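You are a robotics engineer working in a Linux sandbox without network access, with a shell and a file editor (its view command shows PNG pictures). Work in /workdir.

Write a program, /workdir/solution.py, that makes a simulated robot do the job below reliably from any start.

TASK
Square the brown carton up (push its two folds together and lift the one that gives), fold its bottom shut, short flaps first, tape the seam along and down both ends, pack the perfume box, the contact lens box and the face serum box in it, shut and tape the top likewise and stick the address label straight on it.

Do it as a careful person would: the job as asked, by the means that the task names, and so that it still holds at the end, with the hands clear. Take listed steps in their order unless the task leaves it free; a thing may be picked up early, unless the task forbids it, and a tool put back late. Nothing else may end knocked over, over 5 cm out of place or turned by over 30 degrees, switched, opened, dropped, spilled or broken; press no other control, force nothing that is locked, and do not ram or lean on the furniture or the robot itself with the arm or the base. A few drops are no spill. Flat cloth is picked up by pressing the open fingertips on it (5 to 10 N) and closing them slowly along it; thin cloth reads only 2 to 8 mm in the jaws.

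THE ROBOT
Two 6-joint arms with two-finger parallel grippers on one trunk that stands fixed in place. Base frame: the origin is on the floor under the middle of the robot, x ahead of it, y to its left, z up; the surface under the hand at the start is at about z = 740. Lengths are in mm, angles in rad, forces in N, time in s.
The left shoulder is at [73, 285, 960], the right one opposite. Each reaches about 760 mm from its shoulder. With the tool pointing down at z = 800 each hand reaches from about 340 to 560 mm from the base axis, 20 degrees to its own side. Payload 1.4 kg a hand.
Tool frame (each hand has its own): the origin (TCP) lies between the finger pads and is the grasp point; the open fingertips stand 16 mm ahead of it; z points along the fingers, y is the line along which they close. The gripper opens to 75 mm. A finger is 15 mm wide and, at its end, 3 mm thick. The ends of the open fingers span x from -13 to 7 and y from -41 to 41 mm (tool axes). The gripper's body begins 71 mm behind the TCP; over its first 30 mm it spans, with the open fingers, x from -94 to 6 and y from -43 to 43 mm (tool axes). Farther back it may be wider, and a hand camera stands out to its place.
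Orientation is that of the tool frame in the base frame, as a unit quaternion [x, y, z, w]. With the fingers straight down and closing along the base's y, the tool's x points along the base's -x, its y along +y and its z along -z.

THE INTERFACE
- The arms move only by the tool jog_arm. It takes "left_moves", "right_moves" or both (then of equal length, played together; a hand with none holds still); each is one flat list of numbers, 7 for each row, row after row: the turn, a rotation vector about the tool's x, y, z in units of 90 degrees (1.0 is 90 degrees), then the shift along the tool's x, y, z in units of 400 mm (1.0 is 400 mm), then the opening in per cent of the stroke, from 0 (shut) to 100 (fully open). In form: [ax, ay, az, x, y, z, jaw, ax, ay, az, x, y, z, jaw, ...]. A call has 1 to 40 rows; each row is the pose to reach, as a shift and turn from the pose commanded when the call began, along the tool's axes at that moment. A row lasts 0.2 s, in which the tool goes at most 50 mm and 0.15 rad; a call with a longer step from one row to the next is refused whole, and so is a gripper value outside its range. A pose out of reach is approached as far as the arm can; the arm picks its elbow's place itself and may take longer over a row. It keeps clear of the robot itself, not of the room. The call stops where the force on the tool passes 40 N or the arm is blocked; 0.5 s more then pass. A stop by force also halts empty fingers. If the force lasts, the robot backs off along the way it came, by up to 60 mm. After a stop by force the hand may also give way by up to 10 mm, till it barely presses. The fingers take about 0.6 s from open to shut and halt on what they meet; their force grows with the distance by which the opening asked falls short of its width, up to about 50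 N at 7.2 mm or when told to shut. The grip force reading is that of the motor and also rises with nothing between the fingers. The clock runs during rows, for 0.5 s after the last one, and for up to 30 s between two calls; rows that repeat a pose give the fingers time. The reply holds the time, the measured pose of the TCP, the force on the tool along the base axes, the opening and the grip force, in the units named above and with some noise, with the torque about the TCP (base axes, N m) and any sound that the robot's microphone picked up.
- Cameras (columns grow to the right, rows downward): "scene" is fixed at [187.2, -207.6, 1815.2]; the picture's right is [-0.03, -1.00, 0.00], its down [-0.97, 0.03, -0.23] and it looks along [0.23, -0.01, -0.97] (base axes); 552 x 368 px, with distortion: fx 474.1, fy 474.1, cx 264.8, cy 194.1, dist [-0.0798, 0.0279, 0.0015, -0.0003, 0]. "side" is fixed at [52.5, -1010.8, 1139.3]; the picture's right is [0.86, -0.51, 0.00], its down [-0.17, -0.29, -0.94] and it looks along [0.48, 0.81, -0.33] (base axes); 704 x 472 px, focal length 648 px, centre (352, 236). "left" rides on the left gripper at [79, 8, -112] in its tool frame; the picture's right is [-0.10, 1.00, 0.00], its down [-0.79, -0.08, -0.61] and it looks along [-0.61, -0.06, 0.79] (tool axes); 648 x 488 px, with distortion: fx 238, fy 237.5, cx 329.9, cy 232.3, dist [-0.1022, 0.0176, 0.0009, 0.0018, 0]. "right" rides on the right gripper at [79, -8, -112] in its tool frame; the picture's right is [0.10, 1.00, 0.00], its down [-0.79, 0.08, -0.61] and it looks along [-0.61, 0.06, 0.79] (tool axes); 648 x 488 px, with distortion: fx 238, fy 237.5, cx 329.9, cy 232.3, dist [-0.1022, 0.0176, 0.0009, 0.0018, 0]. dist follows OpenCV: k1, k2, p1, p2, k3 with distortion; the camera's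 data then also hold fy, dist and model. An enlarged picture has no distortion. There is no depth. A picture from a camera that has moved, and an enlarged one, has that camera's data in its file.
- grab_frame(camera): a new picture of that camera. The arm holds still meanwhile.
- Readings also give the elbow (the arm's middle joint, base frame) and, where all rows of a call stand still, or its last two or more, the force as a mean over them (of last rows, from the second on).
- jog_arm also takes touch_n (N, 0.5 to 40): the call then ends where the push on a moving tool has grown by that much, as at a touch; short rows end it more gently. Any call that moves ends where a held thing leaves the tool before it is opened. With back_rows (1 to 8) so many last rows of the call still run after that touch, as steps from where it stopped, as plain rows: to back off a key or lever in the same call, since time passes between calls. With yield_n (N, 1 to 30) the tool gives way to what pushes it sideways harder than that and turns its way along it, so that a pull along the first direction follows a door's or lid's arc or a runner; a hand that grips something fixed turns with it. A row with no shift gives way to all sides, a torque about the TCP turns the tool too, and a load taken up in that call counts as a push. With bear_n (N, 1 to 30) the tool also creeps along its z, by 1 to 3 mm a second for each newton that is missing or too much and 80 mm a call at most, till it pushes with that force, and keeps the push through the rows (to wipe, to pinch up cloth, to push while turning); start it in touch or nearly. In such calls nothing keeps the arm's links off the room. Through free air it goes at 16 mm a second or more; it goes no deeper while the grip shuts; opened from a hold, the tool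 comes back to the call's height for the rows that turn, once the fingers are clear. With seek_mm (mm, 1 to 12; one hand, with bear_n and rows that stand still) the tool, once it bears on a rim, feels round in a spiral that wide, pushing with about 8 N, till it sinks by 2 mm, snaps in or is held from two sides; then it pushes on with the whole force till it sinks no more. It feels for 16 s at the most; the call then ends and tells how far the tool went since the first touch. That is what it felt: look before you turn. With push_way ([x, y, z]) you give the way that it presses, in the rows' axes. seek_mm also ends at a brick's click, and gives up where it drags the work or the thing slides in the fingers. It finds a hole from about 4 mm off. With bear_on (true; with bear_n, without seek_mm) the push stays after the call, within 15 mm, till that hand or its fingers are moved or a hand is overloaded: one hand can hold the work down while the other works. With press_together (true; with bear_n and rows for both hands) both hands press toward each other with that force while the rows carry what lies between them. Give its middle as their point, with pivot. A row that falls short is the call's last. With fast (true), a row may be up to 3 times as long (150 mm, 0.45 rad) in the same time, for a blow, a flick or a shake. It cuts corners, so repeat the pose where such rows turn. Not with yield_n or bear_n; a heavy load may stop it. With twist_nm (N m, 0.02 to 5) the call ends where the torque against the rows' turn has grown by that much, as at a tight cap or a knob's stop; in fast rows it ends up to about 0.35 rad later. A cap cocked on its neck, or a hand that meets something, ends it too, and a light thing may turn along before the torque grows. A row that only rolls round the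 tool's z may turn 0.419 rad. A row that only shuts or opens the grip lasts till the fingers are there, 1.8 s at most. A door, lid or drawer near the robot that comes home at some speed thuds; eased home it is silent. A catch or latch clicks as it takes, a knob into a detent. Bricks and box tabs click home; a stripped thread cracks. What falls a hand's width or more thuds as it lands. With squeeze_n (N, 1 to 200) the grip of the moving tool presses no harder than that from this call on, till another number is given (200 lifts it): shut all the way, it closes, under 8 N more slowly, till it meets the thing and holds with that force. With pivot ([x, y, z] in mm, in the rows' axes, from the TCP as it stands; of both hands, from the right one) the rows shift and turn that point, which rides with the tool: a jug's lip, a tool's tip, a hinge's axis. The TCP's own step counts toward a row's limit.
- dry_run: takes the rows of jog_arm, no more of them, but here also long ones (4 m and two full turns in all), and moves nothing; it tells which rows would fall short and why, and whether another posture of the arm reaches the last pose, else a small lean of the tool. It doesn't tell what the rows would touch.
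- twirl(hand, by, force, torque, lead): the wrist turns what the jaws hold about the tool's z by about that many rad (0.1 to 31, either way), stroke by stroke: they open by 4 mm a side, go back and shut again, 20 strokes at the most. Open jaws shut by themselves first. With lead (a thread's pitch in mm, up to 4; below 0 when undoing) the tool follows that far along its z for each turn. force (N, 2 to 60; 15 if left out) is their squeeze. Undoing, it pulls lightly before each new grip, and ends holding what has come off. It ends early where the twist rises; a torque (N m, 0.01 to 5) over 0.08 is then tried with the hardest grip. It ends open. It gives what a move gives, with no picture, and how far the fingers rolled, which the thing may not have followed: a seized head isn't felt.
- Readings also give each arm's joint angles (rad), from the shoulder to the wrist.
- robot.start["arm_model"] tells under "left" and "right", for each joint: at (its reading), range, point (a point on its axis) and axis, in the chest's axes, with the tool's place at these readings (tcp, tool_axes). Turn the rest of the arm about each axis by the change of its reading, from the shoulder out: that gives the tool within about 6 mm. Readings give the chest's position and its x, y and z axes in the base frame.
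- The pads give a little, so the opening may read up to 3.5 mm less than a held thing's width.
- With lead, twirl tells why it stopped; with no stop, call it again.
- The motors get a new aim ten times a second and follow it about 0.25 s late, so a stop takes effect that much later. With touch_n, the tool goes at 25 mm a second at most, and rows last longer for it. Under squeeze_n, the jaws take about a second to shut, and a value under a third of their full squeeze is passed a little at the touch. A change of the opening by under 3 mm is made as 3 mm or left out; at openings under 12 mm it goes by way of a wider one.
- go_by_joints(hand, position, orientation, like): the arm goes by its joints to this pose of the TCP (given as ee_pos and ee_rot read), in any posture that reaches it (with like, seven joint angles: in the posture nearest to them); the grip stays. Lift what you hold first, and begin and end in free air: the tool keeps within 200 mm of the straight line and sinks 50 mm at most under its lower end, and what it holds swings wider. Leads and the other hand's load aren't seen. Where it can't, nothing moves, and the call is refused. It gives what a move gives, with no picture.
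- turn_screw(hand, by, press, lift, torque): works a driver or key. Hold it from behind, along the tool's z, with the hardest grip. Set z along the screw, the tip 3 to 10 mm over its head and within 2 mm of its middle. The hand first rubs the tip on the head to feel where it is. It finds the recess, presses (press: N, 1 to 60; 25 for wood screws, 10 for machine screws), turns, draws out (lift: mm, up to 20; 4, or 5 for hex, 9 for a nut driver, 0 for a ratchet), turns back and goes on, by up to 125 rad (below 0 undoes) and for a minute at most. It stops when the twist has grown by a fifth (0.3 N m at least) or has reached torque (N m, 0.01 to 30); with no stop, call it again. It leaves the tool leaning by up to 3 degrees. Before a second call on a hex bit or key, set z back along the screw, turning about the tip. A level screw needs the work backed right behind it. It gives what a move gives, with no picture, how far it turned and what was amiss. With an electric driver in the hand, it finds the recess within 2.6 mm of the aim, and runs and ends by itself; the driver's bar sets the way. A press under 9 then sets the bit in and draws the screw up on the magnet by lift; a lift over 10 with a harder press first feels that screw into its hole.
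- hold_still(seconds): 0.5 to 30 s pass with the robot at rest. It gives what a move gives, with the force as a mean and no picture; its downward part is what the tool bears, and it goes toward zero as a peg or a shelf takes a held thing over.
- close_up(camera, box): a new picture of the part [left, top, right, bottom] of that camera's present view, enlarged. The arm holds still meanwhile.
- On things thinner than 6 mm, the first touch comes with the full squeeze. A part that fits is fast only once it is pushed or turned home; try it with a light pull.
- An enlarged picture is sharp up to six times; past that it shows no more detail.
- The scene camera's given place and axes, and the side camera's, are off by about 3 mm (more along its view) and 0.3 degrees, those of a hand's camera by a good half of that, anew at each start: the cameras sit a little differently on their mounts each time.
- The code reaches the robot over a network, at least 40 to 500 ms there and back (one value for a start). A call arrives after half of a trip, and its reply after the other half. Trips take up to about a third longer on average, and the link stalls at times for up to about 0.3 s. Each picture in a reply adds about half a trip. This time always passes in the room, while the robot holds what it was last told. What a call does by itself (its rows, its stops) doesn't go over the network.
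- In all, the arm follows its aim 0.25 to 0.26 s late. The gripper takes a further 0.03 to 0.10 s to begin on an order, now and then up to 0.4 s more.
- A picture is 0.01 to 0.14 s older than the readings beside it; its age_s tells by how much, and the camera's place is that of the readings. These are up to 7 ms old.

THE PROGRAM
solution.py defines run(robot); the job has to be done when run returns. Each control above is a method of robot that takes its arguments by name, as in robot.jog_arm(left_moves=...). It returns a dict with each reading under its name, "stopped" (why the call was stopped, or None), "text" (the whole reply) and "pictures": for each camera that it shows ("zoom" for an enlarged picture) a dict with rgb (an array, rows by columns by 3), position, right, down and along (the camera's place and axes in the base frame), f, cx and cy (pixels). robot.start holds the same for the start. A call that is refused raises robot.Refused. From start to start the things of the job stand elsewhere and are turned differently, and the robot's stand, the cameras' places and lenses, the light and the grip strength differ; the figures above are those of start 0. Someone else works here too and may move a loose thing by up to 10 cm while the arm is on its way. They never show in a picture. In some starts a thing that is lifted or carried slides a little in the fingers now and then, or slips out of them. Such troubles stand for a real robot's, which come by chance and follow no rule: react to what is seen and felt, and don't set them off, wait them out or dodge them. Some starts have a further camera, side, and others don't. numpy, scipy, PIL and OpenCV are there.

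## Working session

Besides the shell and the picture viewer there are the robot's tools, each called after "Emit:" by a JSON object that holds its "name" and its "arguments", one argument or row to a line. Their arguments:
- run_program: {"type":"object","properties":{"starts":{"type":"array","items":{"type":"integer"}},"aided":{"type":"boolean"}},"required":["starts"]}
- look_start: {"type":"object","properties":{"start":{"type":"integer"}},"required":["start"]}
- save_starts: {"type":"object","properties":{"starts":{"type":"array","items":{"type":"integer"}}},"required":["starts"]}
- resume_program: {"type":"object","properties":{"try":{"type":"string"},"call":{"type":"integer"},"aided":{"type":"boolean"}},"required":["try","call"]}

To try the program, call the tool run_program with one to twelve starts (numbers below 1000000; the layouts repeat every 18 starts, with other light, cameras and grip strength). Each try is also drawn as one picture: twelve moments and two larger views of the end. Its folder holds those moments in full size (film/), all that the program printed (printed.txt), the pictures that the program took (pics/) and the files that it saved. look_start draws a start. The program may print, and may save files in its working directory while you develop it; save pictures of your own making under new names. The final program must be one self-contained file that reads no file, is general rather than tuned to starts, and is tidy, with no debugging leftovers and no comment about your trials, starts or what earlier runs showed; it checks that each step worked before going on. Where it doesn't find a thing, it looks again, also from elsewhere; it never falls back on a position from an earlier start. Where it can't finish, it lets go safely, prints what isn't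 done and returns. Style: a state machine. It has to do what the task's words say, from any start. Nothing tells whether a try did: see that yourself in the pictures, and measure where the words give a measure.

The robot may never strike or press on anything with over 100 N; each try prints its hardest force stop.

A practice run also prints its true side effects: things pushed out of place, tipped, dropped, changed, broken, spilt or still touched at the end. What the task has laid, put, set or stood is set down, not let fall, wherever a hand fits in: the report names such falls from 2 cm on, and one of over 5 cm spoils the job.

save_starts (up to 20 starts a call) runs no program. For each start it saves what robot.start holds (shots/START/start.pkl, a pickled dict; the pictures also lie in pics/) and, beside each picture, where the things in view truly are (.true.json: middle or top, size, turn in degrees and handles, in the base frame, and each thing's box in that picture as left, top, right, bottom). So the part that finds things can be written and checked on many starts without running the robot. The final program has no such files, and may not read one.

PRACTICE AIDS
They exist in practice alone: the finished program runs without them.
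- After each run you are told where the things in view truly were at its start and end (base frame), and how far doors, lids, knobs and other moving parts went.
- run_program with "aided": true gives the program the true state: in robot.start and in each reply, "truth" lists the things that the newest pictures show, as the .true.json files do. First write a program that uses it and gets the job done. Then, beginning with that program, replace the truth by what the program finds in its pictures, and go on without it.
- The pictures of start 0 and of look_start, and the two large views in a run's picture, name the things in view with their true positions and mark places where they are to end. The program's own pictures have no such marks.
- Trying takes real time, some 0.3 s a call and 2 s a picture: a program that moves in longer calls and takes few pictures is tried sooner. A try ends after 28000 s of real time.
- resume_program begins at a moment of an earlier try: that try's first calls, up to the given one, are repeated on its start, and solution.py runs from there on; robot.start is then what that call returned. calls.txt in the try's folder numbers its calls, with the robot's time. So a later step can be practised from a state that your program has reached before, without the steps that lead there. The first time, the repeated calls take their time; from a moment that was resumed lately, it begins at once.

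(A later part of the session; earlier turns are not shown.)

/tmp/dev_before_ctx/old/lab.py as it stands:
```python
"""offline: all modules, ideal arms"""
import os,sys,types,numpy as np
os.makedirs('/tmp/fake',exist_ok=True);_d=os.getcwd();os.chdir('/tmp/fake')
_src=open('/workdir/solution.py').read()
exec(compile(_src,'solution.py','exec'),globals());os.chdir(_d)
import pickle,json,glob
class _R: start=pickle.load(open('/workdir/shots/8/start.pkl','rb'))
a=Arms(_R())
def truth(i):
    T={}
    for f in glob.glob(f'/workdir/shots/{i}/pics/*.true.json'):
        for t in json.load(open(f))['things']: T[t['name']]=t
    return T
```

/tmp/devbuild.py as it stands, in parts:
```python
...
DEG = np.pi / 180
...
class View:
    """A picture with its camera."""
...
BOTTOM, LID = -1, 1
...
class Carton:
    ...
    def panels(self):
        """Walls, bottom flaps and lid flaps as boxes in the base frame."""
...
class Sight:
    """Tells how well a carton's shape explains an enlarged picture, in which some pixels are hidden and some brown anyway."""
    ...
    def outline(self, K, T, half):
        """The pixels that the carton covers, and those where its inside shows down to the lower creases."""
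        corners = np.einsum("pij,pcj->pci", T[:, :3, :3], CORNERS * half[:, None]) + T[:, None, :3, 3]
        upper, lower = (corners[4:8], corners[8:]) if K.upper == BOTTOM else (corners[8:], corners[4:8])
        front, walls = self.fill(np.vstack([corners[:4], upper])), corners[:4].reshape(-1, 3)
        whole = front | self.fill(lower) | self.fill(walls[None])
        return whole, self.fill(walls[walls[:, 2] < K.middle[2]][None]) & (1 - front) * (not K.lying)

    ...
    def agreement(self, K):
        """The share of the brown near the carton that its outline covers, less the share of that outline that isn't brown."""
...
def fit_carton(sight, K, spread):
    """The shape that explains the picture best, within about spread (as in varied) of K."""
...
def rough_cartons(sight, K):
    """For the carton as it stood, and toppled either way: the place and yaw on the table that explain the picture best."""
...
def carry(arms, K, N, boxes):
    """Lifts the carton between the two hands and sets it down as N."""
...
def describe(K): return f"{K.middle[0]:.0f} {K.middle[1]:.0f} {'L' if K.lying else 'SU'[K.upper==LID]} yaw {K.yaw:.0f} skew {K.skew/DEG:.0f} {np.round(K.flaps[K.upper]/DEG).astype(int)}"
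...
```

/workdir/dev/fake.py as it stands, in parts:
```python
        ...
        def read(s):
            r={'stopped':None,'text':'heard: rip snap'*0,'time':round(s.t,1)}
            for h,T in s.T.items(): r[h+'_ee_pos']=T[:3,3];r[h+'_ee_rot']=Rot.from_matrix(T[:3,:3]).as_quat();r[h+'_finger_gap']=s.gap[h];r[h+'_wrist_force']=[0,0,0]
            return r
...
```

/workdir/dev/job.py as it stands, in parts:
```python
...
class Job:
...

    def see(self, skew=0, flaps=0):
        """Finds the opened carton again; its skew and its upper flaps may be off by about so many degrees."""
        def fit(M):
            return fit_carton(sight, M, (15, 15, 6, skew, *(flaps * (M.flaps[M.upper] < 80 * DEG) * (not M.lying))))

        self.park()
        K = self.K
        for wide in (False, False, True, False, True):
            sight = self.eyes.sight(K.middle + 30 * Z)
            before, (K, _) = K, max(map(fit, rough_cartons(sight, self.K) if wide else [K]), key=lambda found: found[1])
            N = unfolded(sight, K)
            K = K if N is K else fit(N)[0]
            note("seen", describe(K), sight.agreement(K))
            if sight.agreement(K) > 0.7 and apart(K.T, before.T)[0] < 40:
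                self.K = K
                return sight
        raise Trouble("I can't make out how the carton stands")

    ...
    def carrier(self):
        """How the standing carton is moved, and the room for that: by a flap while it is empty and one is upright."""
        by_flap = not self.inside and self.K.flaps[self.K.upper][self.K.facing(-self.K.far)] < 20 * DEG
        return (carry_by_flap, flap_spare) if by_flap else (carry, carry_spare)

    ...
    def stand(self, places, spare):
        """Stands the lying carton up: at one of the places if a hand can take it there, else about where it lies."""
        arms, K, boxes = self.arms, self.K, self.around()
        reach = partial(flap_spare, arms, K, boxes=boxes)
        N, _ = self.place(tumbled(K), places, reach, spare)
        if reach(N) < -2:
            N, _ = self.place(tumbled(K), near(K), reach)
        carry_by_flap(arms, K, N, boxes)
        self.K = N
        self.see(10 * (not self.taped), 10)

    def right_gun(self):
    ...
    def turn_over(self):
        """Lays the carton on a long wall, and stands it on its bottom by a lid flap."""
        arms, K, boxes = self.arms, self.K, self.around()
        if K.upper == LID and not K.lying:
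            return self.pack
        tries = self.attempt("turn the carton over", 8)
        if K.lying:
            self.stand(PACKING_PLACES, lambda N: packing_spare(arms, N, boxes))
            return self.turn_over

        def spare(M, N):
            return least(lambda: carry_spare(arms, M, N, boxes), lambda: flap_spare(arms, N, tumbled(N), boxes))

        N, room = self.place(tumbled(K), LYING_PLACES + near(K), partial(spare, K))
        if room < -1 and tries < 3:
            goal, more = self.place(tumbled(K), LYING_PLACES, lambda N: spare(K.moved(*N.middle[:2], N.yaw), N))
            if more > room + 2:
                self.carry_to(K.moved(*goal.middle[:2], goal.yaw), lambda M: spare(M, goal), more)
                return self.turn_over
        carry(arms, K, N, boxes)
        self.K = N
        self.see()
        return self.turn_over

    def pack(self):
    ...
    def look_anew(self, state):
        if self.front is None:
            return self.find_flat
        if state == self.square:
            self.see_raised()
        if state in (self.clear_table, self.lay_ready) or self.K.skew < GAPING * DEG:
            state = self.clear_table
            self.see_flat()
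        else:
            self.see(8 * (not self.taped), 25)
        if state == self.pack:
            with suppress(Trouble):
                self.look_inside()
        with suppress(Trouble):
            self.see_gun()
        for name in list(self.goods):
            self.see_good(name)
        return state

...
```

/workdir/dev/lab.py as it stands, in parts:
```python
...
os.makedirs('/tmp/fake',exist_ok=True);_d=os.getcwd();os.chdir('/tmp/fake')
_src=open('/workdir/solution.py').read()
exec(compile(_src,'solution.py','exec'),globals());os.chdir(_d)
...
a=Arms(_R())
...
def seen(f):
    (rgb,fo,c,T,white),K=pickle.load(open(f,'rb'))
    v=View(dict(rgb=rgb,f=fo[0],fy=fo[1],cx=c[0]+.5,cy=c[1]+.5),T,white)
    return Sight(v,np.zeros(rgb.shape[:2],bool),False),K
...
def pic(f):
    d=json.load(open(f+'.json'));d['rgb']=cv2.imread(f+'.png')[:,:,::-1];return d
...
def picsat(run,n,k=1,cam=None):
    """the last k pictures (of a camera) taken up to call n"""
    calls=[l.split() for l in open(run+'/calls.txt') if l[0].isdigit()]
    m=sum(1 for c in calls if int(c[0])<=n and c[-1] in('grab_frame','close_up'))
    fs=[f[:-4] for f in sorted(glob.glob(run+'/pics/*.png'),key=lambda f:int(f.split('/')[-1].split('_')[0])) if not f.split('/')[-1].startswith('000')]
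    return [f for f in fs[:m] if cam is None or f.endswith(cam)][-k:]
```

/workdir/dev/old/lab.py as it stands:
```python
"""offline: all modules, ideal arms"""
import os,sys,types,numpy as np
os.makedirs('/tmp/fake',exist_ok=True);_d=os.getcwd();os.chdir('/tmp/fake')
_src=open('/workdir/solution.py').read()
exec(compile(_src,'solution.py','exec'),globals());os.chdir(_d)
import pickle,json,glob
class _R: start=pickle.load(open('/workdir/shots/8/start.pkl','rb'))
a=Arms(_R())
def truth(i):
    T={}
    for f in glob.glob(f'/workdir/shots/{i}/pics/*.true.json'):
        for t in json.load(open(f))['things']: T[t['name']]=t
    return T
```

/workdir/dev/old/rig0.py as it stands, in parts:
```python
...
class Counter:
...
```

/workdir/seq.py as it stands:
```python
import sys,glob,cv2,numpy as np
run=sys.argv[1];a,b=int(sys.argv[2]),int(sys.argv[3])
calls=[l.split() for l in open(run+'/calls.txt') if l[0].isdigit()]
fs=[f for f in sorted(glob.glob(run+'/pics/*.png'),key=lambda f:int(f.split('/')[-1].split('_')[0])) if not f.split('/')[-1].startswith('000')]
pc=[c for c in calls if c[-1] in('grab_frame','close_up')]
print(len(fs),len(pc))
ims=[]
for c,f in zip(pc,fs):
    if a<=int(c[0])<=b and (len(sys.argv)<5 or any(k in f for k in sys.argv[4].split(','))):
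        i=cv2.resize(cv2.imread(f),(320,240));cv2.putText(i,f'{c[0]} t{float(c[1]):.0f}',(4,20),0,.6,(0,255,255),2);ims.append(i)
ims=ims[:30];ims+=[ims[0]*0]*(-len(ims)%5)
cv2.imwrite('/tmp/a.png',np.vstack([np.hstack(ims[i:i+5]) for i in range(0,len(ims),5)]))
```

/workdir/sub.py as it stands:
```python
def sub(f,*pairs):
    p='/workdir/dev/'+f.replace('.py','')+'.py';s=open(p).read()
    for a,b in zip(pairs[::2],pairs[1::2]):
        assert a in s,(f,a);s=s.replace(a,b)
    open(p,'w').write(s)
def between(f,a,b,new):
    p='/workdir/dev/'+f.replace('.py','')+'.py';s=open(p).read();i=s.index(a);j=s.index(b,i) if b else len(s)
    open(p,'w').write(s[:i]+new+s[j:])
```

View /tmp/a.png

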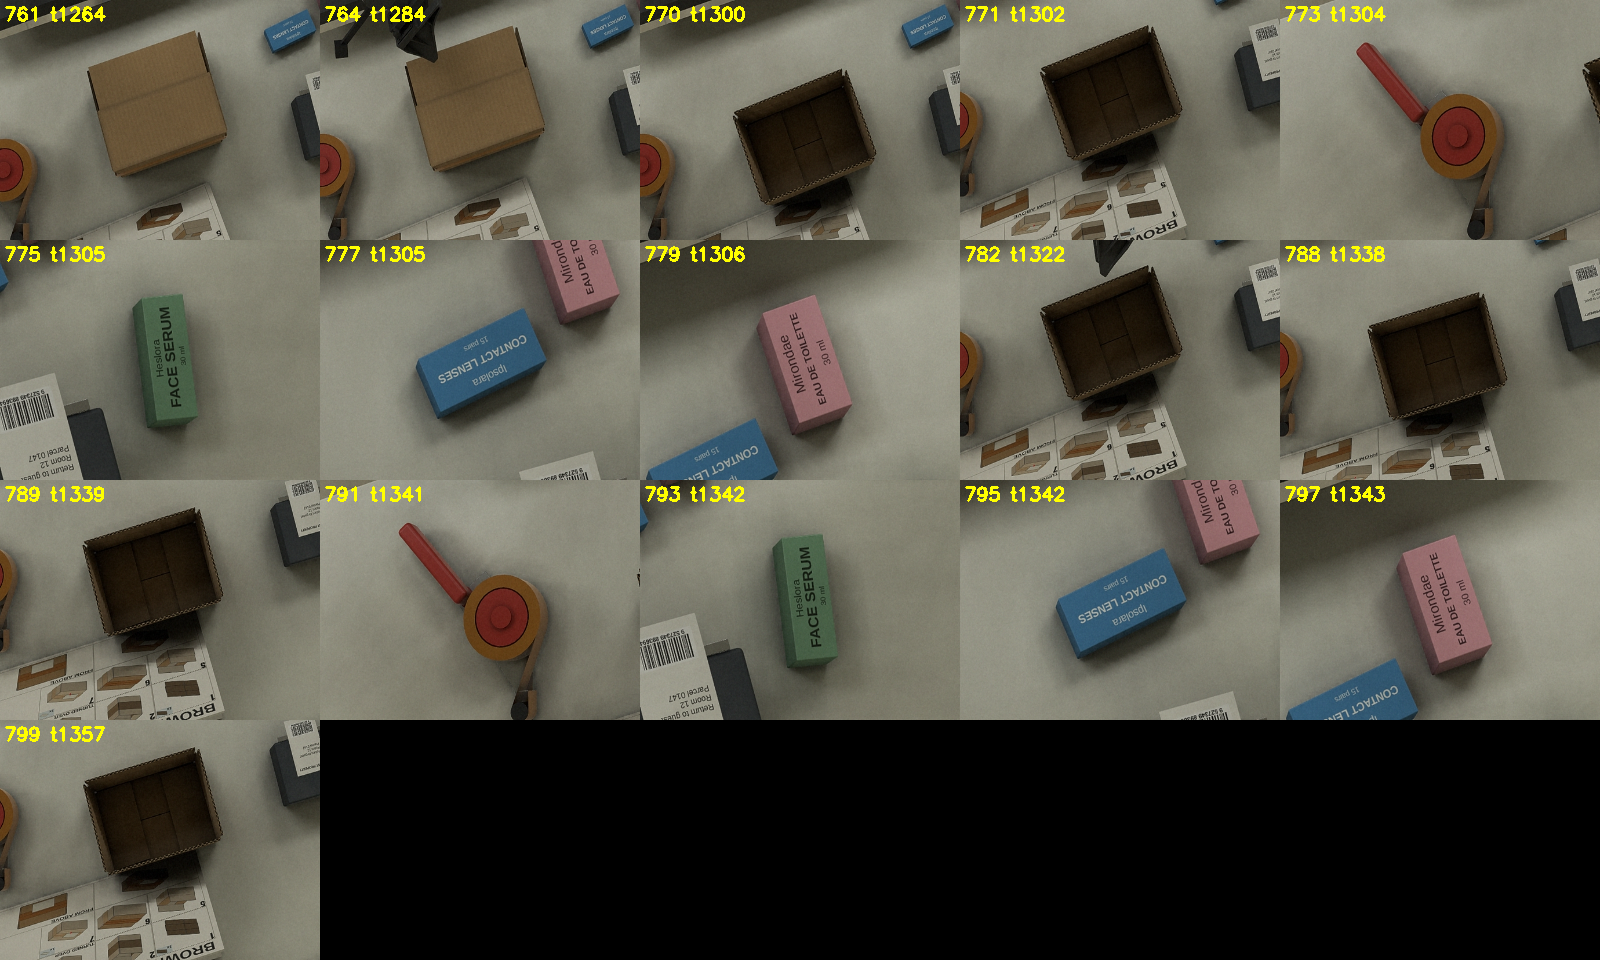

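```bash
cd /workdir; cat dev/carton.py; sed -n '/def sight/,/^    def /p' dev/eyes.py; sed -n 1,91p dev/rig.py | grep -v "^$" | cut -c1-200 | head -95; sed -n '750,792p' runs/121_start9046/calls.txt | awk '{printf "%s:%s:%s ", $1,$2,substr($4,1,4)}'
```

```text
# ---------------------------------------------------------------- the opened carton

LONG, WIDE, BOARD, FLAP = 210.0, 150.0, 3.6, 76.8
BOTTOM, LID = -1, 1
END_NAMES = {BOTTOM: "bottom", LID: "top"}
WALL_HALF, FLAP_HALF = (50.4, 46.8), (102.5, 72.0)
HALF = vec(LONG / 2 + BOARD, WALL_HALF[0] + BOARD / 2, WIDE / 2 + BOARD)


class Carton:
    """Pose and shape. Its frame: origin in the middle, x along the long walls, y toward the lid, z from wall 0 to wall 2.

    Walls 0 and 2 are the long ones, 1 (at +x) and 3 the short ones. skew is the angle between walls 0 and 3;
    flaps[end][wall] is 0 in line with the wall and 90 degrees when shut.
    """

    def __init__(self, T, skew=np.pi / 2, flaps=None):
        self.T, self.skew = T, skew
        self.flaps = {end: np.zeros(4) if flaps is None else np.array(flaps[end], float) for end in (BOTTOM, LID)}

    def copy(self, T=None):
        return Carton(self.T if T is None else T, self.skew, self.flaps)

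    def wall(self, i):
        """The middle of a wall's board, its direction round the carton and its outward normal, in the carton's frame."""
        slant = vec(np.cos(self.skew), 0, np.sin(self.skew))
        along = (X, slant, -X, -slant)[i]
        out = vec(along[2], 0, -along[0])
        middle = (-WIDE / 2 * slant, LONG / 2 * X, WIDE / 2 * slant, -LONG / 2 * X)[i]
        return middle + BOARD / 2 * out, along, out

    def flap(self, end, i, angle=None):
        """The middle of a flap's crease, the crease's direction, the flap's direction and its outer normal."""
        middle, along, out = self.wall(i)
        a = self.flaps[end][i] if angle is None else angle
        return (middle + end * WALL_HALF[i % 2] * Y, along,
                end * Y * np.cos(a) - out * np.sin(a), out * np.cos(a) + end * Y * np.sin(a))

    def panels(self):
        """Walls, bottom flaps and lid flaps as boxes in the base frame."""
        boxes = []
        for i in range(4):
            middle, along, out = self.wall(i)
            boxes.append((pose(np.column_stack([along, np.cross(out, along), out]), middle),
                          vec((LONG, WIDE)[i % 2] / 2, WALL_HALF[i % 2], BOARD / 2)))
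        for end in (BOTTOM, LID):
            for i in range(4):
                crease, along, way, out = self.flap(end, i)
                boxes.append((pose(np.column_stack([along, np.cross(out, along), out]), crease + way * FLAP / 2),
                              vec(FLAP_HALF[i % 2], FLAP / 2, BOARD / 2)))
        return [(self.T @ T, half) for T, half in boxes]

    def without(self, *flaps):
        """The panels but for some flaps, each given as (end, wall), and walls, each given as (0, wall)."""
        gone = [{0: 0, BOTTOM: 4, LID: 8}[end] + i for end, i in flaps]
        return [box for k, box in enumerate(self.panels()) if k not in gone]

    @property
    def middle(self):
        return self.T[:3, 3]

    @property
    def left(self):
        """The level direction along the long walls, toward the robot's left."""
        return unit(self.T[:3, 0] * (1, 1, 0)) * np.sign(self.T[1, 0])

    @property
    def far(self):
        return np.cross(self.left, Z)

    @property
    def yaw(self):
        return np.arctan2(self.far[1], self.far[0]) / DEG

    @property
    def lying(self):
        return abs(self.T[2, 1]) < 0.5

    @property
    def upper(self):
        """The end that points up."""
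        return LID if self.T[2, 1] > 0 else BOTTOM

    def facing(self, way):
        """The wall that faces that way."""
        return max(range(4), key=lambda i: self.T[:3, :3] @ self.wall(i)[2] @ way)

    def moved(self, x, y, yaw):
        """The same carton at another place on the table."""
        return self.copy(pose(rot(Z, (yaw - self.yaw) * DEG) @ self.T[:3, :3], (x, y, self.T[2, 3])))

    def set_down(self, T=None):
        """The carton turned as T, and resting on the table."""
        T = self.T if T is None else T
        low = min(B[2, 3] - np.abs(B[2, :3]) @ half for B, half in self.copy(T).panels())
        return self.copy(shifted(T, (TABLE - low) * Z))
    def sight(self, point):
        """An enlarged picture for finding the carton in, but for what the arms hide."""
        view = self.zoom(point, 200)
        balls = []
        for hand in HANDS:
            balls += [self.arms.balls(hand), upper_arm_balls(hand, self.arms.solve(hand, self.arms.at(hand))[0])]
        points = view.on_level(np.indices(view.size).T, TABLE).reshape(view.rgb.shape)
        return Sight(view, covered(view, np.vstack(balls)), self.lens["scene"].sample(self.backdrop, points) > 0.5)

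    def go_looking(self, hand, point, way, distances, boxes):
# ---- development only
import pickle, time, os, glob, sys, types, traceback
np.set_printoptions(precision=1,suppress=True,linewidth=200)
_m=types.ModuleType("sol");sys.modules["sol"]=_m
for _c in(View,Carton): setattr(_m,_c.__name__,_c);_c.__module__="sol"
_log=open('log.txt','w')
def log(*a): print(*a,file=_log,flush=True)
def note(*a): log('  .',*[round(float(x),2 if abs(x)<1.01 else 1) if isinstance(x,(float,np.floating)) else np.array(x) if isinstance(x,tuple) else x for x in a])
class Spy:
    def __init__(s,r): s.r=r;s.n=0;s.start=r.start;s.truth=r.start.get('truth',[]);s.Refused=r.Refused;s.t=0
    def __getattr__(s,k):
        def f(**kw):
            s.n+=1
            r=getattr(s.r,k)(**kw)
            if r.get('truth'): s.truth=r['truth']
            s.t=r.get('time',s.t)
            if k in('jog_arm','hold_still','go_by_joints'):
                for l in r['text'].split('\n'):
                    if l.strip() and not l.startswith(('hardest press','stops so far','left_','right_','time','chest','left joints','right joints')): log(f'  .{l[7:]}' if l.startswith('heard') else f'
            return r
        return f
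_k=[0]
def keep(view,name):
    _k[0]+=1
    im=(view.rgb if hasattr(view,'rgb') else view)[:,:,::-1].copy();cv2.putText(im,f'{_k[0]} {name}',(5,22),0,.7,(0,255,255),2)
    cv2.imwrite(f'v{_k[0]:03d}_{name}.png',im)
def describe(K): return f"{K.middle[0]:.0f} {K.middle[1]:.0f} {'L' if K.lying else 'SU'[K.upper==LID]} yaw {K.yaw:.0f} skew {K.skew/DEG:.0f} {np.round(K.flaps[K.upper]/DEG).astype(int)}"
def drawn(v,K):
    im=v.rgb.copy()
    for T,half in K.panels()[4:]:
        for p in v.project(apply(T,RIM[::3]*half)): cv2.circle(im,(int(p[0]+.5),int(p[1]+.5)),1,(0,255,0),-1)
    return im
STATES='find_flat calibrate survey clear_table lay_ready square stand_up fold_shorts fold_longs tape check_tape turn_over pack peel_label stick_label tidy'.split()
class Dev(Job):
    def __init__(s,robot,stop=None,resume=None):
        s.stop,s.first=stop,'find_flat'
        if not resume:
            super().__init__(Spy(robot));s.side=View(robot.start['pictures']['side']) if 'side' in robot.start['pictures'] else None;return
        d=pickle.load(open(glob.glob(f'/workdir/runs/{resume[0]}/*_{resume[1]}.ck')[0],'rb'));r=Spy(robot);r.n=d['n']
        s.__dict__.update(d['j']);g=d['j'].get('gun_places',0);g!=0 and s.__dict__.update(gun_home=g[0] if g else None,gun_taken=None);s.__dict__.setdefault('brought',None);s.__dict__.setdefault('pinc
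        s.arms=Arms.__new__(Arms);s.arms.__dict__.update(d['a']);s.arms.__dict__.setdefault('failures',Counter());s.arms.__dict__.setdefault('park',{h:parking(h,vec(400,0,1800)) for h in HANDS});s.arm
        s.eyes=Eyes.__new__(Eyes);s.eyes.__dict__.update(d['e']);s.eyes.__dict__.setdefault('backdrop',np.zeros(s.eyes.lens['scene'].size[::-1],np.float32));s.eyes.white=s.eyes.white['scene'] if isins
    def ck(s,name):
        cut=lambda o:{k:v for k,v in o.__dict__.items() if k not in('robot','arms','eyes','guard','faults')}
        import copy
        def light(v):
            v=copy.copy(v);v.rgb=v.level=v.chroma=v.grey=None;return v
        if not s.label_held and not s.pinch: pickle.dump(dict(a={**cut(s.arms),'reading':{k:v for k,v in s.arms.reading.items() if k!='pictures'}},e={**cut(s.eyes),'lens':{k:light(v) for k,v in s.eyes
    def run(s):
        state=getattr(s,s.first);n=-1
        while state:
            name=state.__name__
            if s.robot.n!=n: s.ck(name);log(f'{name} n={s.robot.n} t={s.robot.t:.0f} cpu={time.process_time():.0f}')
            n=s.robot.n
            if name==s.stop: s.ck(name);return
            try: state=state()
            except s.faults as t:
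                log('!!',name,t,[f.name for f in traceback.extract_tb(t.__traceback__)][2:],s.robot.n);s.counts['shots']+=1;s.counts['shots']<3 and s.shot('trouble');state=None if s.stop else s.recove
        log('END',s.robot.t,s.undone());s.shot('end')
    def let_go(s,*a):
        try: super().let_go(*a)
        except Exception as t: log('!! let_go',t,[f.name for f in traceback.extract_tb(t.__traceback__)][2:],s.robot.n);raise
    def look_anew(s,state):
        try: return super().look_anew(state)
        except Exception as t: log('!! look_anew',t,[f.name for f in traceback.extract_tb(t.__traceback__)][2:],s.robot.n);raise
    def shot(s,tag):
        p=s.K.middle if s.K else vec(400,-100,760);keep(s.eyes.zoom(p,260),tag)
        if s.side:
            c=s.side.project(p);k=200*s.side.f[0]/np.linalg.norm(s.side.T[:3,3]-p);w,h=s.side.size
            keep(s.robot.close_up(camera='side',box=[int(x) for x in(max(0,c[0]-k*1.5),max(0,c[1]-k),min(w,c[0]+k*1.5),min(h,c[1]+k))])['pictures']['zoom']['rgb'],tag)
    def see(s,*a,**k):
        S=super().see(*a,**k);keep(drawn(S.view,s.K),'see');pickle.dump(((S.view.rgb,S.view.f,S.view.c,S.view.T,S.view.white),s.K),open(f'see{_k[0]:03d}.pkl','wb'))
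        T={t['name'].replace('brown carton','c'):t for t in s.robot.truth}
        if T: log('    true',' '.join(sorted(f"{''.join(w[0] for w in k.split()[1:3])}={t['now']:.0f}" for k,t in T.items() if 'now' in t)))
        return S
SNAP=None
def film(J,cams=('scene',)):
    global SNAP
    def f(hand,tag,M=None):
        a=J.arms;note(tag,a.at(hand)[:3,3],'miss',a.miss(hand),'F',a.force(hand),a.gap(hand))
        for c in cams: keep(J.eyes.zoom(J.K.middle,230) if c=='scene' else J.eyes.look(hand if c=='own' else c),tag)
        if M: versus(J,M)
    SNAP=f;return J
def versus(J,M):
    N=('front','right','back','left');names=['brown carton']+[f'brown carton {n} wall' for n in N[1:]]+[f'brown carton {n} {w} flap' for w in('bottom','top') for n in N]
    T={t['name']:t for t in J.robot.truth}
    log('     ',*[f"{''.join(w[0] for w in k.split()[2:4]) or 'fw'}{np.round(np.array(T[k]['centre'])-b[0][:3,3]).astype(int)}" for b,k in zip(M.panels(),names) if k in T])
def which(robot,*cands):
    def t(run,n): return next(float(l.split()[1]) for l in open(f'/workdir/runs/{run}/calls.txt') if l.split()[0]==str(n))
    return min(cands,key=lambda c:abs(t(*c)-robot.start['time']))
750:1240.0:jog_ 751:1240.1:clos 752:1241.8:jog_ 753:1244.2:jog_ 754:1246.7:jog_ 755:1249.5:jog_ 756:1252.7:jog_ 757:1254.3:jog_ 758:1255.7:jog_ 759:1258.8:jog_ 760:1263.5:jog_ 761:1263.5:clos 762:1277.9:jog_ 763:1283.5:jog_ 764:1283.6:clos 765:1288.2:jog_ 766:1291.4:jog_ 767:1292.3:jog_ 768:1294.5:jog_ 769:1300.1:jog_ 770:1300.1:clos 771:1301.7:clos 772:1303.0:grab 773:1304.0:clos 774:1304.2:grab 775:1304.6:clos 776:1304.8:grab 777:1305.2:clos 778:1305.4:grab 779:1305.9:clos 780:1315.2:jog_ 781:1322.0:jog_ 782:1322.1:clos 783:1325.2:jog_ 784:1328.4:jog_ 785:1330.4:jog_ 786:1331.4:jog_ 787:1337.6:jog_ 788:1337.7:clos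 789:1339.1:clos 790:1340.3:grab 791:1341.3:clos 792:1341.4:grab 
```

```bash
cd /workdir; nproc; ls runs/*/see*.pkl | wc -l; cp /tmp/devbuild.py /tmp/devb.py; sed -i "s#open('/workdir/solution.py').read()#open('/tmp/devbuild.py').read()#" dev/lab.py; cat > /tmp/t.py <<'E'
exec(open('/workdir/dev/lab.py').read())
run='runs/121_start9046'
# a lying, taped carton as the prior
for f in sorted(glob.glob('runs/120_start9037/see*.pkl')):
    S,K=seen(f)
    if K.lying and K.flaps[BOTTOM].min()>1: L=K
print(describe(L))
for n in (761,770,771,789):
    v=View(pic(picsat(run,n)[0])); S=Sight(v,np.zeros(v.rgb.shape[:2],bool),False)
    for M in rough_cartons(S,L):
        N,sc=fit_carton(S,M,(15,15,6,0,*(25*(M.flaps[M.upper]<80*DEG)*(not M.lying))))
        m=S.outline(N,*(np.array(a) for a in zip(*N.panels())))[0]
        print(n,describe(N),round(sc),round(S.agreement(N),2),np.percentile(v.grey[m>0],(25,50,75)).round(2).tolist())
E
python3 /tmp/t.py
```

```text
2
2944
430 -138 L yaw -1 skew 90 [0 0 0 0]
761 429 -138 L yaw 0 skew 90 [0 0 0 0] 43209 0.94 [0.65, 0.67, 0.69]
761 401 -138 U yaw 0 skew 90 [ 54   2 -12   2] 40458 0.96 [0.65, 0.67, 0.69]
761 400 -138 S yaw 0 skew 90 [90 90 90 90] 38722 0.62 [0.65, 0.67, 0.69]
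770 507 -137 L yaw 4 skew 90 [0 0 0 0] 14977 0.72 [0.11, 0.16, 0.24]
770 459 -142 U yaw 2 skew 90 [ 0  4  3 -2] 25610 0.94 [0.12, 0.16, 0.23]
770 461 -138 S yaw 3 skew 90 [90 90 90 90] 17645 0.89 [0.12, 0.16, 0.24]
771 506 -136 L yaw 4 skew 90 [0 0 0 0] 15806 0.71 [0.11, 0.16, 0.24]
771 459 -142 U yaw 2 skew 90 [ 0  3  2 -1] 28327 0.94 [0.12, 0.16, 0.23]
771 461 -139 S yaw 4 skew 90 [90 90 90 90] 18433 0.86 [0.12, 0.16, 0.24]
789 547 -141 L yaw -1 skew 90 [0 0 0 0] 14534 0.72 [0.11, 0.16, 0.22]
789 499 -142 U yaw -2 skew 90 [-2  3  2 -1] 29349 0.94 [0.12, 0.16, 0.22]
789 501 -139 S yaw -1 skew 90 [90 90 90 90] 18035 0.86 [0.12, 0.16, 0.22]
```

```bash
cd /workdir; cat > /tmp/t.py <<'E'
exec(open('/workdir/dev/lab.py').read())
import random,sys,types
_m=types.ModuleType("sol");sys.modules["sol"]=_m;_m.Carton=Carton;_m.View=View
part=int(sys.argv[1])
fs=[f for f in sorted(glob.glob('runs/1[01]*/see*.pkl')+glob.glob('runs/09*/see*.pkl'))];random.seed(1);random.shuffle(fs)
cnt=Counter()
for f in fs[part::2]:
    try: S,K=seen(f)
    except Exception as e: continue
    taped=K.flaps[BOTTOM].min()>1.5; op=K.flaps[K.upper].max()<0.5
    cat=('L' if K.lying else 'SU'[K.upper==LID])+('t' if taped else '-')+('' if K.lying else 'o' if op else 'c')
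    if cat not in('Lt','L-','Uto','S-o','Stc') or cnt[cat]>=14: continue
    cnt[cat]+=1
    fit=lambda M:fit_carton(S,M,(15,15,6,8*(not taped),*(25*(M.flaps[M.upper]<80*DEG)*(not M.lying))))
    own=fit(K)[1];r=[fit(M) for M in rough_cartons(S,K)[1:]]
    print(cat,f[5:],round(own),*[f"{describe(N).split()[2]}{sc/own:.2f}/{S.agreement(N):.2f}" for N,sc in r],flush=True)
E
(OMP_NUM_THREADS=1 timeout 500 python3 /tmp/t.py 0 > /tmp/o0.txt 2>&1 & OMP_NUM_THREADS=1 timeout 500 python3 /tmp/t.py 1 > /tmp/o1.txt 2>&1; wait); python3 - <<'E'
import collections,numpy as np
D=collections.defaultdict(list)
for l in open('/tmp/o0.txt').readlines()+open('/tmp/o1.txt').readlines():
    w=l.split()
    try:
        for x in w[3:]: D[w[0],x[0]].append((float(x[1:].split('/')[0]),float(x.split('/')[1])))
    except Exception: print(l[:150])
for k in sorted(D): a=np.array(D[k]);print(k,len(a),np.percentile(a[:,0],(0,50,90,100)).round(2),'agree>0.7:',(a[:,1]>0.7).mean().round(2))
E
```

```text
('L-', 'S') 22 [0.7  0.88 0.9  0.95] agree>0.7: 0.77
('L-', 'U') 22 [0.72 0.88 0.91 0.95] agree>0.7: 0.82
('Lt', 'S') 22 [0.86 0.89 0.9  0.9 ] agree>0.7: 0.14
('Lt', 'U') 22 [0.89 0.92 0.94 0.96] agree>0.7: 1.0
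('S-o', 'L') 50 [0.31 0.66 0.74 0.75] agree>0.7: 0.14
('Stc', 'L') 56 [0.03 0.57 0.88 0.89] agree>0.7: 0.14
('Uto', 'L') 56 [0.2  0.61 0.76 0.81] agree>0.7: 0.04
```

```bash
cd /workdir; cat > /tmp/e.py <<'E'
from sub import *
sub('job','''    def see(self, skew=0, flaps=0):
        """Finds the opened carton again; its skew and its upper flaps may be off by about so many degrees."""''',
'''    def see(self, skew=0, flaps=0, may_topple=False):
        """Finds the opened carton again; its skew and its upper flaps may be off by about so many degrees.

        The outline hardly tells a lying carton from a standing one, so these are compared if it may have toppled.
        """''',
'''        for wide in (False, False, True, False, True):
            sight = self.eyes.sight(K.middle + 30 * Z)
            before, (K, _) = K, max(map(fit, rough_cartons(sight, self.K) if wide else [K]), key=lambda found: found[1])
''','''        for wide in (may_topple, False, True, False, True):
            sight = self.eyes.sight(K.middle + 30 * Z)
            before, (K, _) = K, max(map(fit, [K, *rough_cartons(sight, self.K)] if wide else [K]), key=lambda found: found[1])
''',
'''            self.see(8 * (not self.taped), 25)
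''','''            self.see(8 * (not self.taped), 25, state in (self.stand_up, self.turn_over) or self.carrier()[0] is carry_by_flap)
''',
'''        self.see(10 * (not self.taped), 10)
''','''        self.see(10 * (not self.taped), 10, may_topple=True)
''',
'''        carry(arms, K, N, boxes)
        self.K = N
        self.see()
        return self.turn_over
''','''        carry(arms, K, N, boxes)
        self.K = N
        self.see(may_topple=True)
        return self.turn_over
''')
E
PYTHONPATH=. python3 /tmp/e.py; cat dev/square.py | sed -n 60,210p; sed -n '/    def square/,/    def fold_shorts/p' dev/job.py; cat runs/121_start9046/printed.txt | head -5;  python3 seq.py runs/121_start9046 170 420 zoom,scene
```

```text
    for hand in HANDS:
        arms.grip(hand, 0, squeeze_n=200)
        arms.travel(hand, at[hand](0, 45), boxes + K.panels(), keep=12)
    arms.follow({h: [at[h](0, 3)] for h in HANDS}, 60)
    touch_down(arms, {h: at[h](0) for h in HANDS}, 8)
    drags = {h: np.zeros(3) for h in HANDS}
    for n in [*range(1, 9), 8, 8, 8]:
        aims = {}
        for hand in HANDS:
            T = at[hand](n)
            travel = apply(T, TIP) - apply(at[hand](max(n - 3, 0)), TIP)
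            T = shifted(T, travel * min(2, SLACK / (np.linalg.norm(travel) + 1e-6)))
            drags[hand] = 0.5 * drags[hand] - 0.4 * arms.miss(hand, T) * (1, 1, 0)
            drags[hand] *= min(1, 6 / (np.linalg.norm(drags[hand]) + 1e-6))
            aims[hand] = [bearing(arms, hand, T, drags[hand] - 8 * Z)]
        arms.follow(aims, 60)
    note("slid", *[arms.miss(h, at[h](8)) for h in HANDS])
    arms.follow({h: [arms.at(h), shifted(arms.at(h), 45 * Z)] for h in HANDS}, 50)


def fold_place(skew):
    """Where the right fold is, in the flat's frame, and the way out to it from the hinge of the wall that carries it."""
    out = vec(np.cos(skew * DEG), 0, np.sin(skew * DEG))
    return vec(LONG / 2, -20, BOARD) + WIDE * out, out


def edge_posture(arms, C, hand, boxes):
    """A fingertip with its inner edge at a point in the flat's frame; at(point, lean)."""

    def at(option, point, lean=30):
        pitch, growth = option
        R = over_flat(C, hand, pitch + growth * np.clip((point[2] - 60) / 90 + max(105 - point[0], 0) / 100, 0, 1), lean)
        return placed(R, apply(C, point), EDGE[hand])

    def steps(at):
        start = vec(FOLD_AT[hand], -20, 6)
        later = [at(fold_place(a)[0]) for a in (45, 90, 135)] if hand == RIGHT else [at(start + d, 42) for d in (0, vec(-40, 0, 40))]
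        loaded = arms.exerting(hand, at(start), (TIP, 24 * SIDE[hand] * C[:3, 0]))
        return [(T, boxes, []) for T in (at(start + 45 * Z), at(start), *later)] + [(shifted(loaded, 25 * Z), [], [])]

    return choose(arms, hand, at, choices((0, 8, 15), (0, 12, 24) if hand == RIGHT else (0,)), steps, FOLD_GAP[hand], 12)


def squaring_spare(arms, K, boxes):
    C = flat_frame(K)
    spare = [edge_posture(arms, C, h, boxes).spare - 4 for h in HANDS]
    return min(spare + [carton_room(opened(C, a), boxes) - 8 for a in (FLAT_SKEW, 90, 135)])


class Squarer:
    """Pushes the two folds together, the left hand standing on the table as a stop, and lifts the right one.

    Heights are reckoned from where the right fingertips touch the table.
    """

    def __init__(self, arms, K, boxes):
        self.arms, self.K, self.C, self.boxes = arms, K, flat_frame(K), boxes
        self.at = {h: need(edge_posture(arms, self.C, h, boxes), "square the carton") for h in HANDS}
        self.zero, self.trim, self.stop = np.zeros(3), 0.0, True

    def tip(self, hand):
        return apply(inv(self.C) @ self.arms.at(hand), EDGE[hand])

    def fold(self):
        """The right fingertips' distance from the hinge, and the wall's angle that this place means."""
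        d = self.tip(RIGHT) - self.zero - (fold_place(0)[0] - WIDE * X)
        return np.hypot(d[0], d[2]), np.arctan2(d[2], d[0]) / DEG

    def lead(self, point, force, speed=40):
        """Aims the right fingertips at a point, with a force in the flat's axes; the left ones push back."""
        arms, R = self.arms, self.C[:3, :3]
        aims = {RIGHT: [arms.exerting(RIGHT, self.at[RIGHT](point + self.trim * Z), (EDGE[RIGHT], R @ force))]}
        if self.stop:
            here, lean = self.tip(LEFT), np.interp(point[0], (110, 190), (42, 30))
            aims[LEFT] = [arms.exerting(LEFT, self.at[LEFT]((here[0], -20, here[2]), lean), (EDGE[LEFT], R @ vec(-force[0], 0, -8)))]
        arms.follow(aims, speed)

    def swing(self, skew, push, lift):
        """Takes the fold along its arc, pushing toward the hinge."""
        point, out = fold_place(skew)
        self.lead(point + self.zero + (self.fold()[0] - WIDE) * out, lift * np.cross(out, Y) - push * out)
        if skew in (35, 95, 136): note("fold", skew, self.fold(), self.arms.force(RIGHT) @ self.C[:3, :3])

    def hover(self, starts):
        """Takes the fingertips over these points and down to them."""
        arms = self.arms
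        for hand, point in starts.items():
            arms.grip(hand, FOLD_GAP[hand], squeeze_n=200)
            arms.travel(hand, self.at[hand](point + 45 * Z), self.boxes + self.K.panels(), keep=12)
        goals = {h: self.at[h](point) for h, point in starts.items()}
        arms.follow({h: [T] for h, T in goals.items()}, 50)
        arms.settle(goals, 1.5)
        return goals

    def set_hands(self):
        touch_down(self.arms, self.hover({h: vec(FOLD_AT[h], -20, 7) for h in HANDS}), 6)
        self.zero[2] = self.tip(RIGHT)[2] - 1.5
        note("touch", self.tip(LEFT), self.tip(RIGHT))
        if max(abs(self.zero[2]), abs(self.tip(LEFT)[2] - 3)) > 8:
            raise Trouble("the fingertips didn't find the table beside the folds")

    def catch(self, skew):
        """Gets hold of a fold that stands raised already: the inner finger comes down on it and the outer one closes in."""
        goals = self.hover({LEFT: vec(FOLD_AT[LEFT], -20, 7), RIGHT: fold_place(skew)[0] + vec(9, 0, 5)})
        touch_down(self.arms, {LEFT: goals[LEFT]}, 6)
        for push in (0, 2, 4, 6, 8, 10, 10):
            self.swing(skew - 5, push, 0)
        note("caught", self.fold())

    def crack(self, height, push):
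        """Pushes the folds together with the right fingertips at that height, and lifts. Tells whether the walls rose."""
        level = self.zero[2] + height
        self.lead(vec(FOLD_AT[RIGHT], -20, level + 2), np.zeros(3))
        for force in (0, 0, 1.5, 3, 3, 3, 3):
            self.lead(vec(self.tip(RIGHT)[0] if force else FOLD_AT[RIGHT] - 2, -20, level), -force * X)
            self.trim += 0.7 * np.clip(level - self.tip(RIGHT)[2], -2, 2)
        for force in (7, 12, push, push):
            self.lead(vec(self.tip(RIGHT)[0], -20, level), -force * X)
        self.trim, self.zero[0] = 0.0, self.tip(RIGHT)[0] - (LONG / 2 + WIDE)
        note("pushed", height, push, self.tip(LEFT), self.tip(RIGHT), self.arms.gap(RIGHT))
        for skew in (5, 9, 14, 20, 27, 35):
            self.swing(skew, push, 0.6)
        if 135 < self.fold()[0] < 157:
            return True
        for skew in (24, 12, 3):
            self.swing(skew, 5, 0)
        return False

    def square(self):
        """Raises the walls, and takes them well past upright, since they spring back.

        Once the left hand has to make way, the push toward the hinge keeps the carton from sliding off.
        """
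        arms, raised = self.arms, self.K.skew / DEG
        if raised > GAPING:
            self.catch(raised)
        else:
            self.set_hands()
            if not any(self.crack(*attempt) for attempt in ((9.3, 19), (10.6, 23), (8.2, 23))):
                raise Trouble("neither fold gave")
        for skew in range(95, int(self.fold()[1]) + 3, -9)[::-1]:
            self.swing(skew, np.interp(skew, (20, 40, 60, 80, 95), (19, 14, 8, 9, 17)), 1.5)
        self.stop, here = False, self.tip(LEFT)
        arms.move(LEFT, *[self.at[LEFT](here + vec(-u, 0, z), 42) for u, z in ((0, 1), (15, 6), (50, 40))], speed=60)
        arms.travel(LEFT, arms.park[LEFT], self.boxes + opened(self.C, 98).panels(), guarded=False)
        for skew, push in ((103, 16), (111, 13), (119, 9), (127, 6.5), (133, 5.5), (136, 5)):
            self.swing(skew, push, 2)
        arms.rest(8)
        for skew in (130, 120, 110, 100):
            self.swing(skew, 3, 0)
        arms.shift(RIGHT, 45 * Z, speed=40)
    def square(self):
        if self.K.skew > SQUARED * DEG:
            return self.stand_up
        self.attempt("square the carton")
        Squarer(self.arms, self.K, self.around()).square()
        self.see_raised()
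        return self.square if self.K.skew > GAPING * DEG else self.lay_ready

    def stand_up(self):
        if not self.K.lying:
            return self.fold_shorts
        self.attempt("stand the carton up")
        self.stand(SHORT_PLACES, lambda N: shorts_spare(self.arms, N, self.around()))
        return self.stand_up

    def fold_shorts(self):
square: stopped in row 5 (right hand): the force on the tool passed its limit at 40 N (the readings are from after the stop) (hand on the other arm)
square: stopped in row 4 (right hand): the force on the tool passed its limit at 40 N (the readings are from after the stop)
square: a hand is held up by something
square: a hand is held up by something
square: a hand is held up by something
289 289
```

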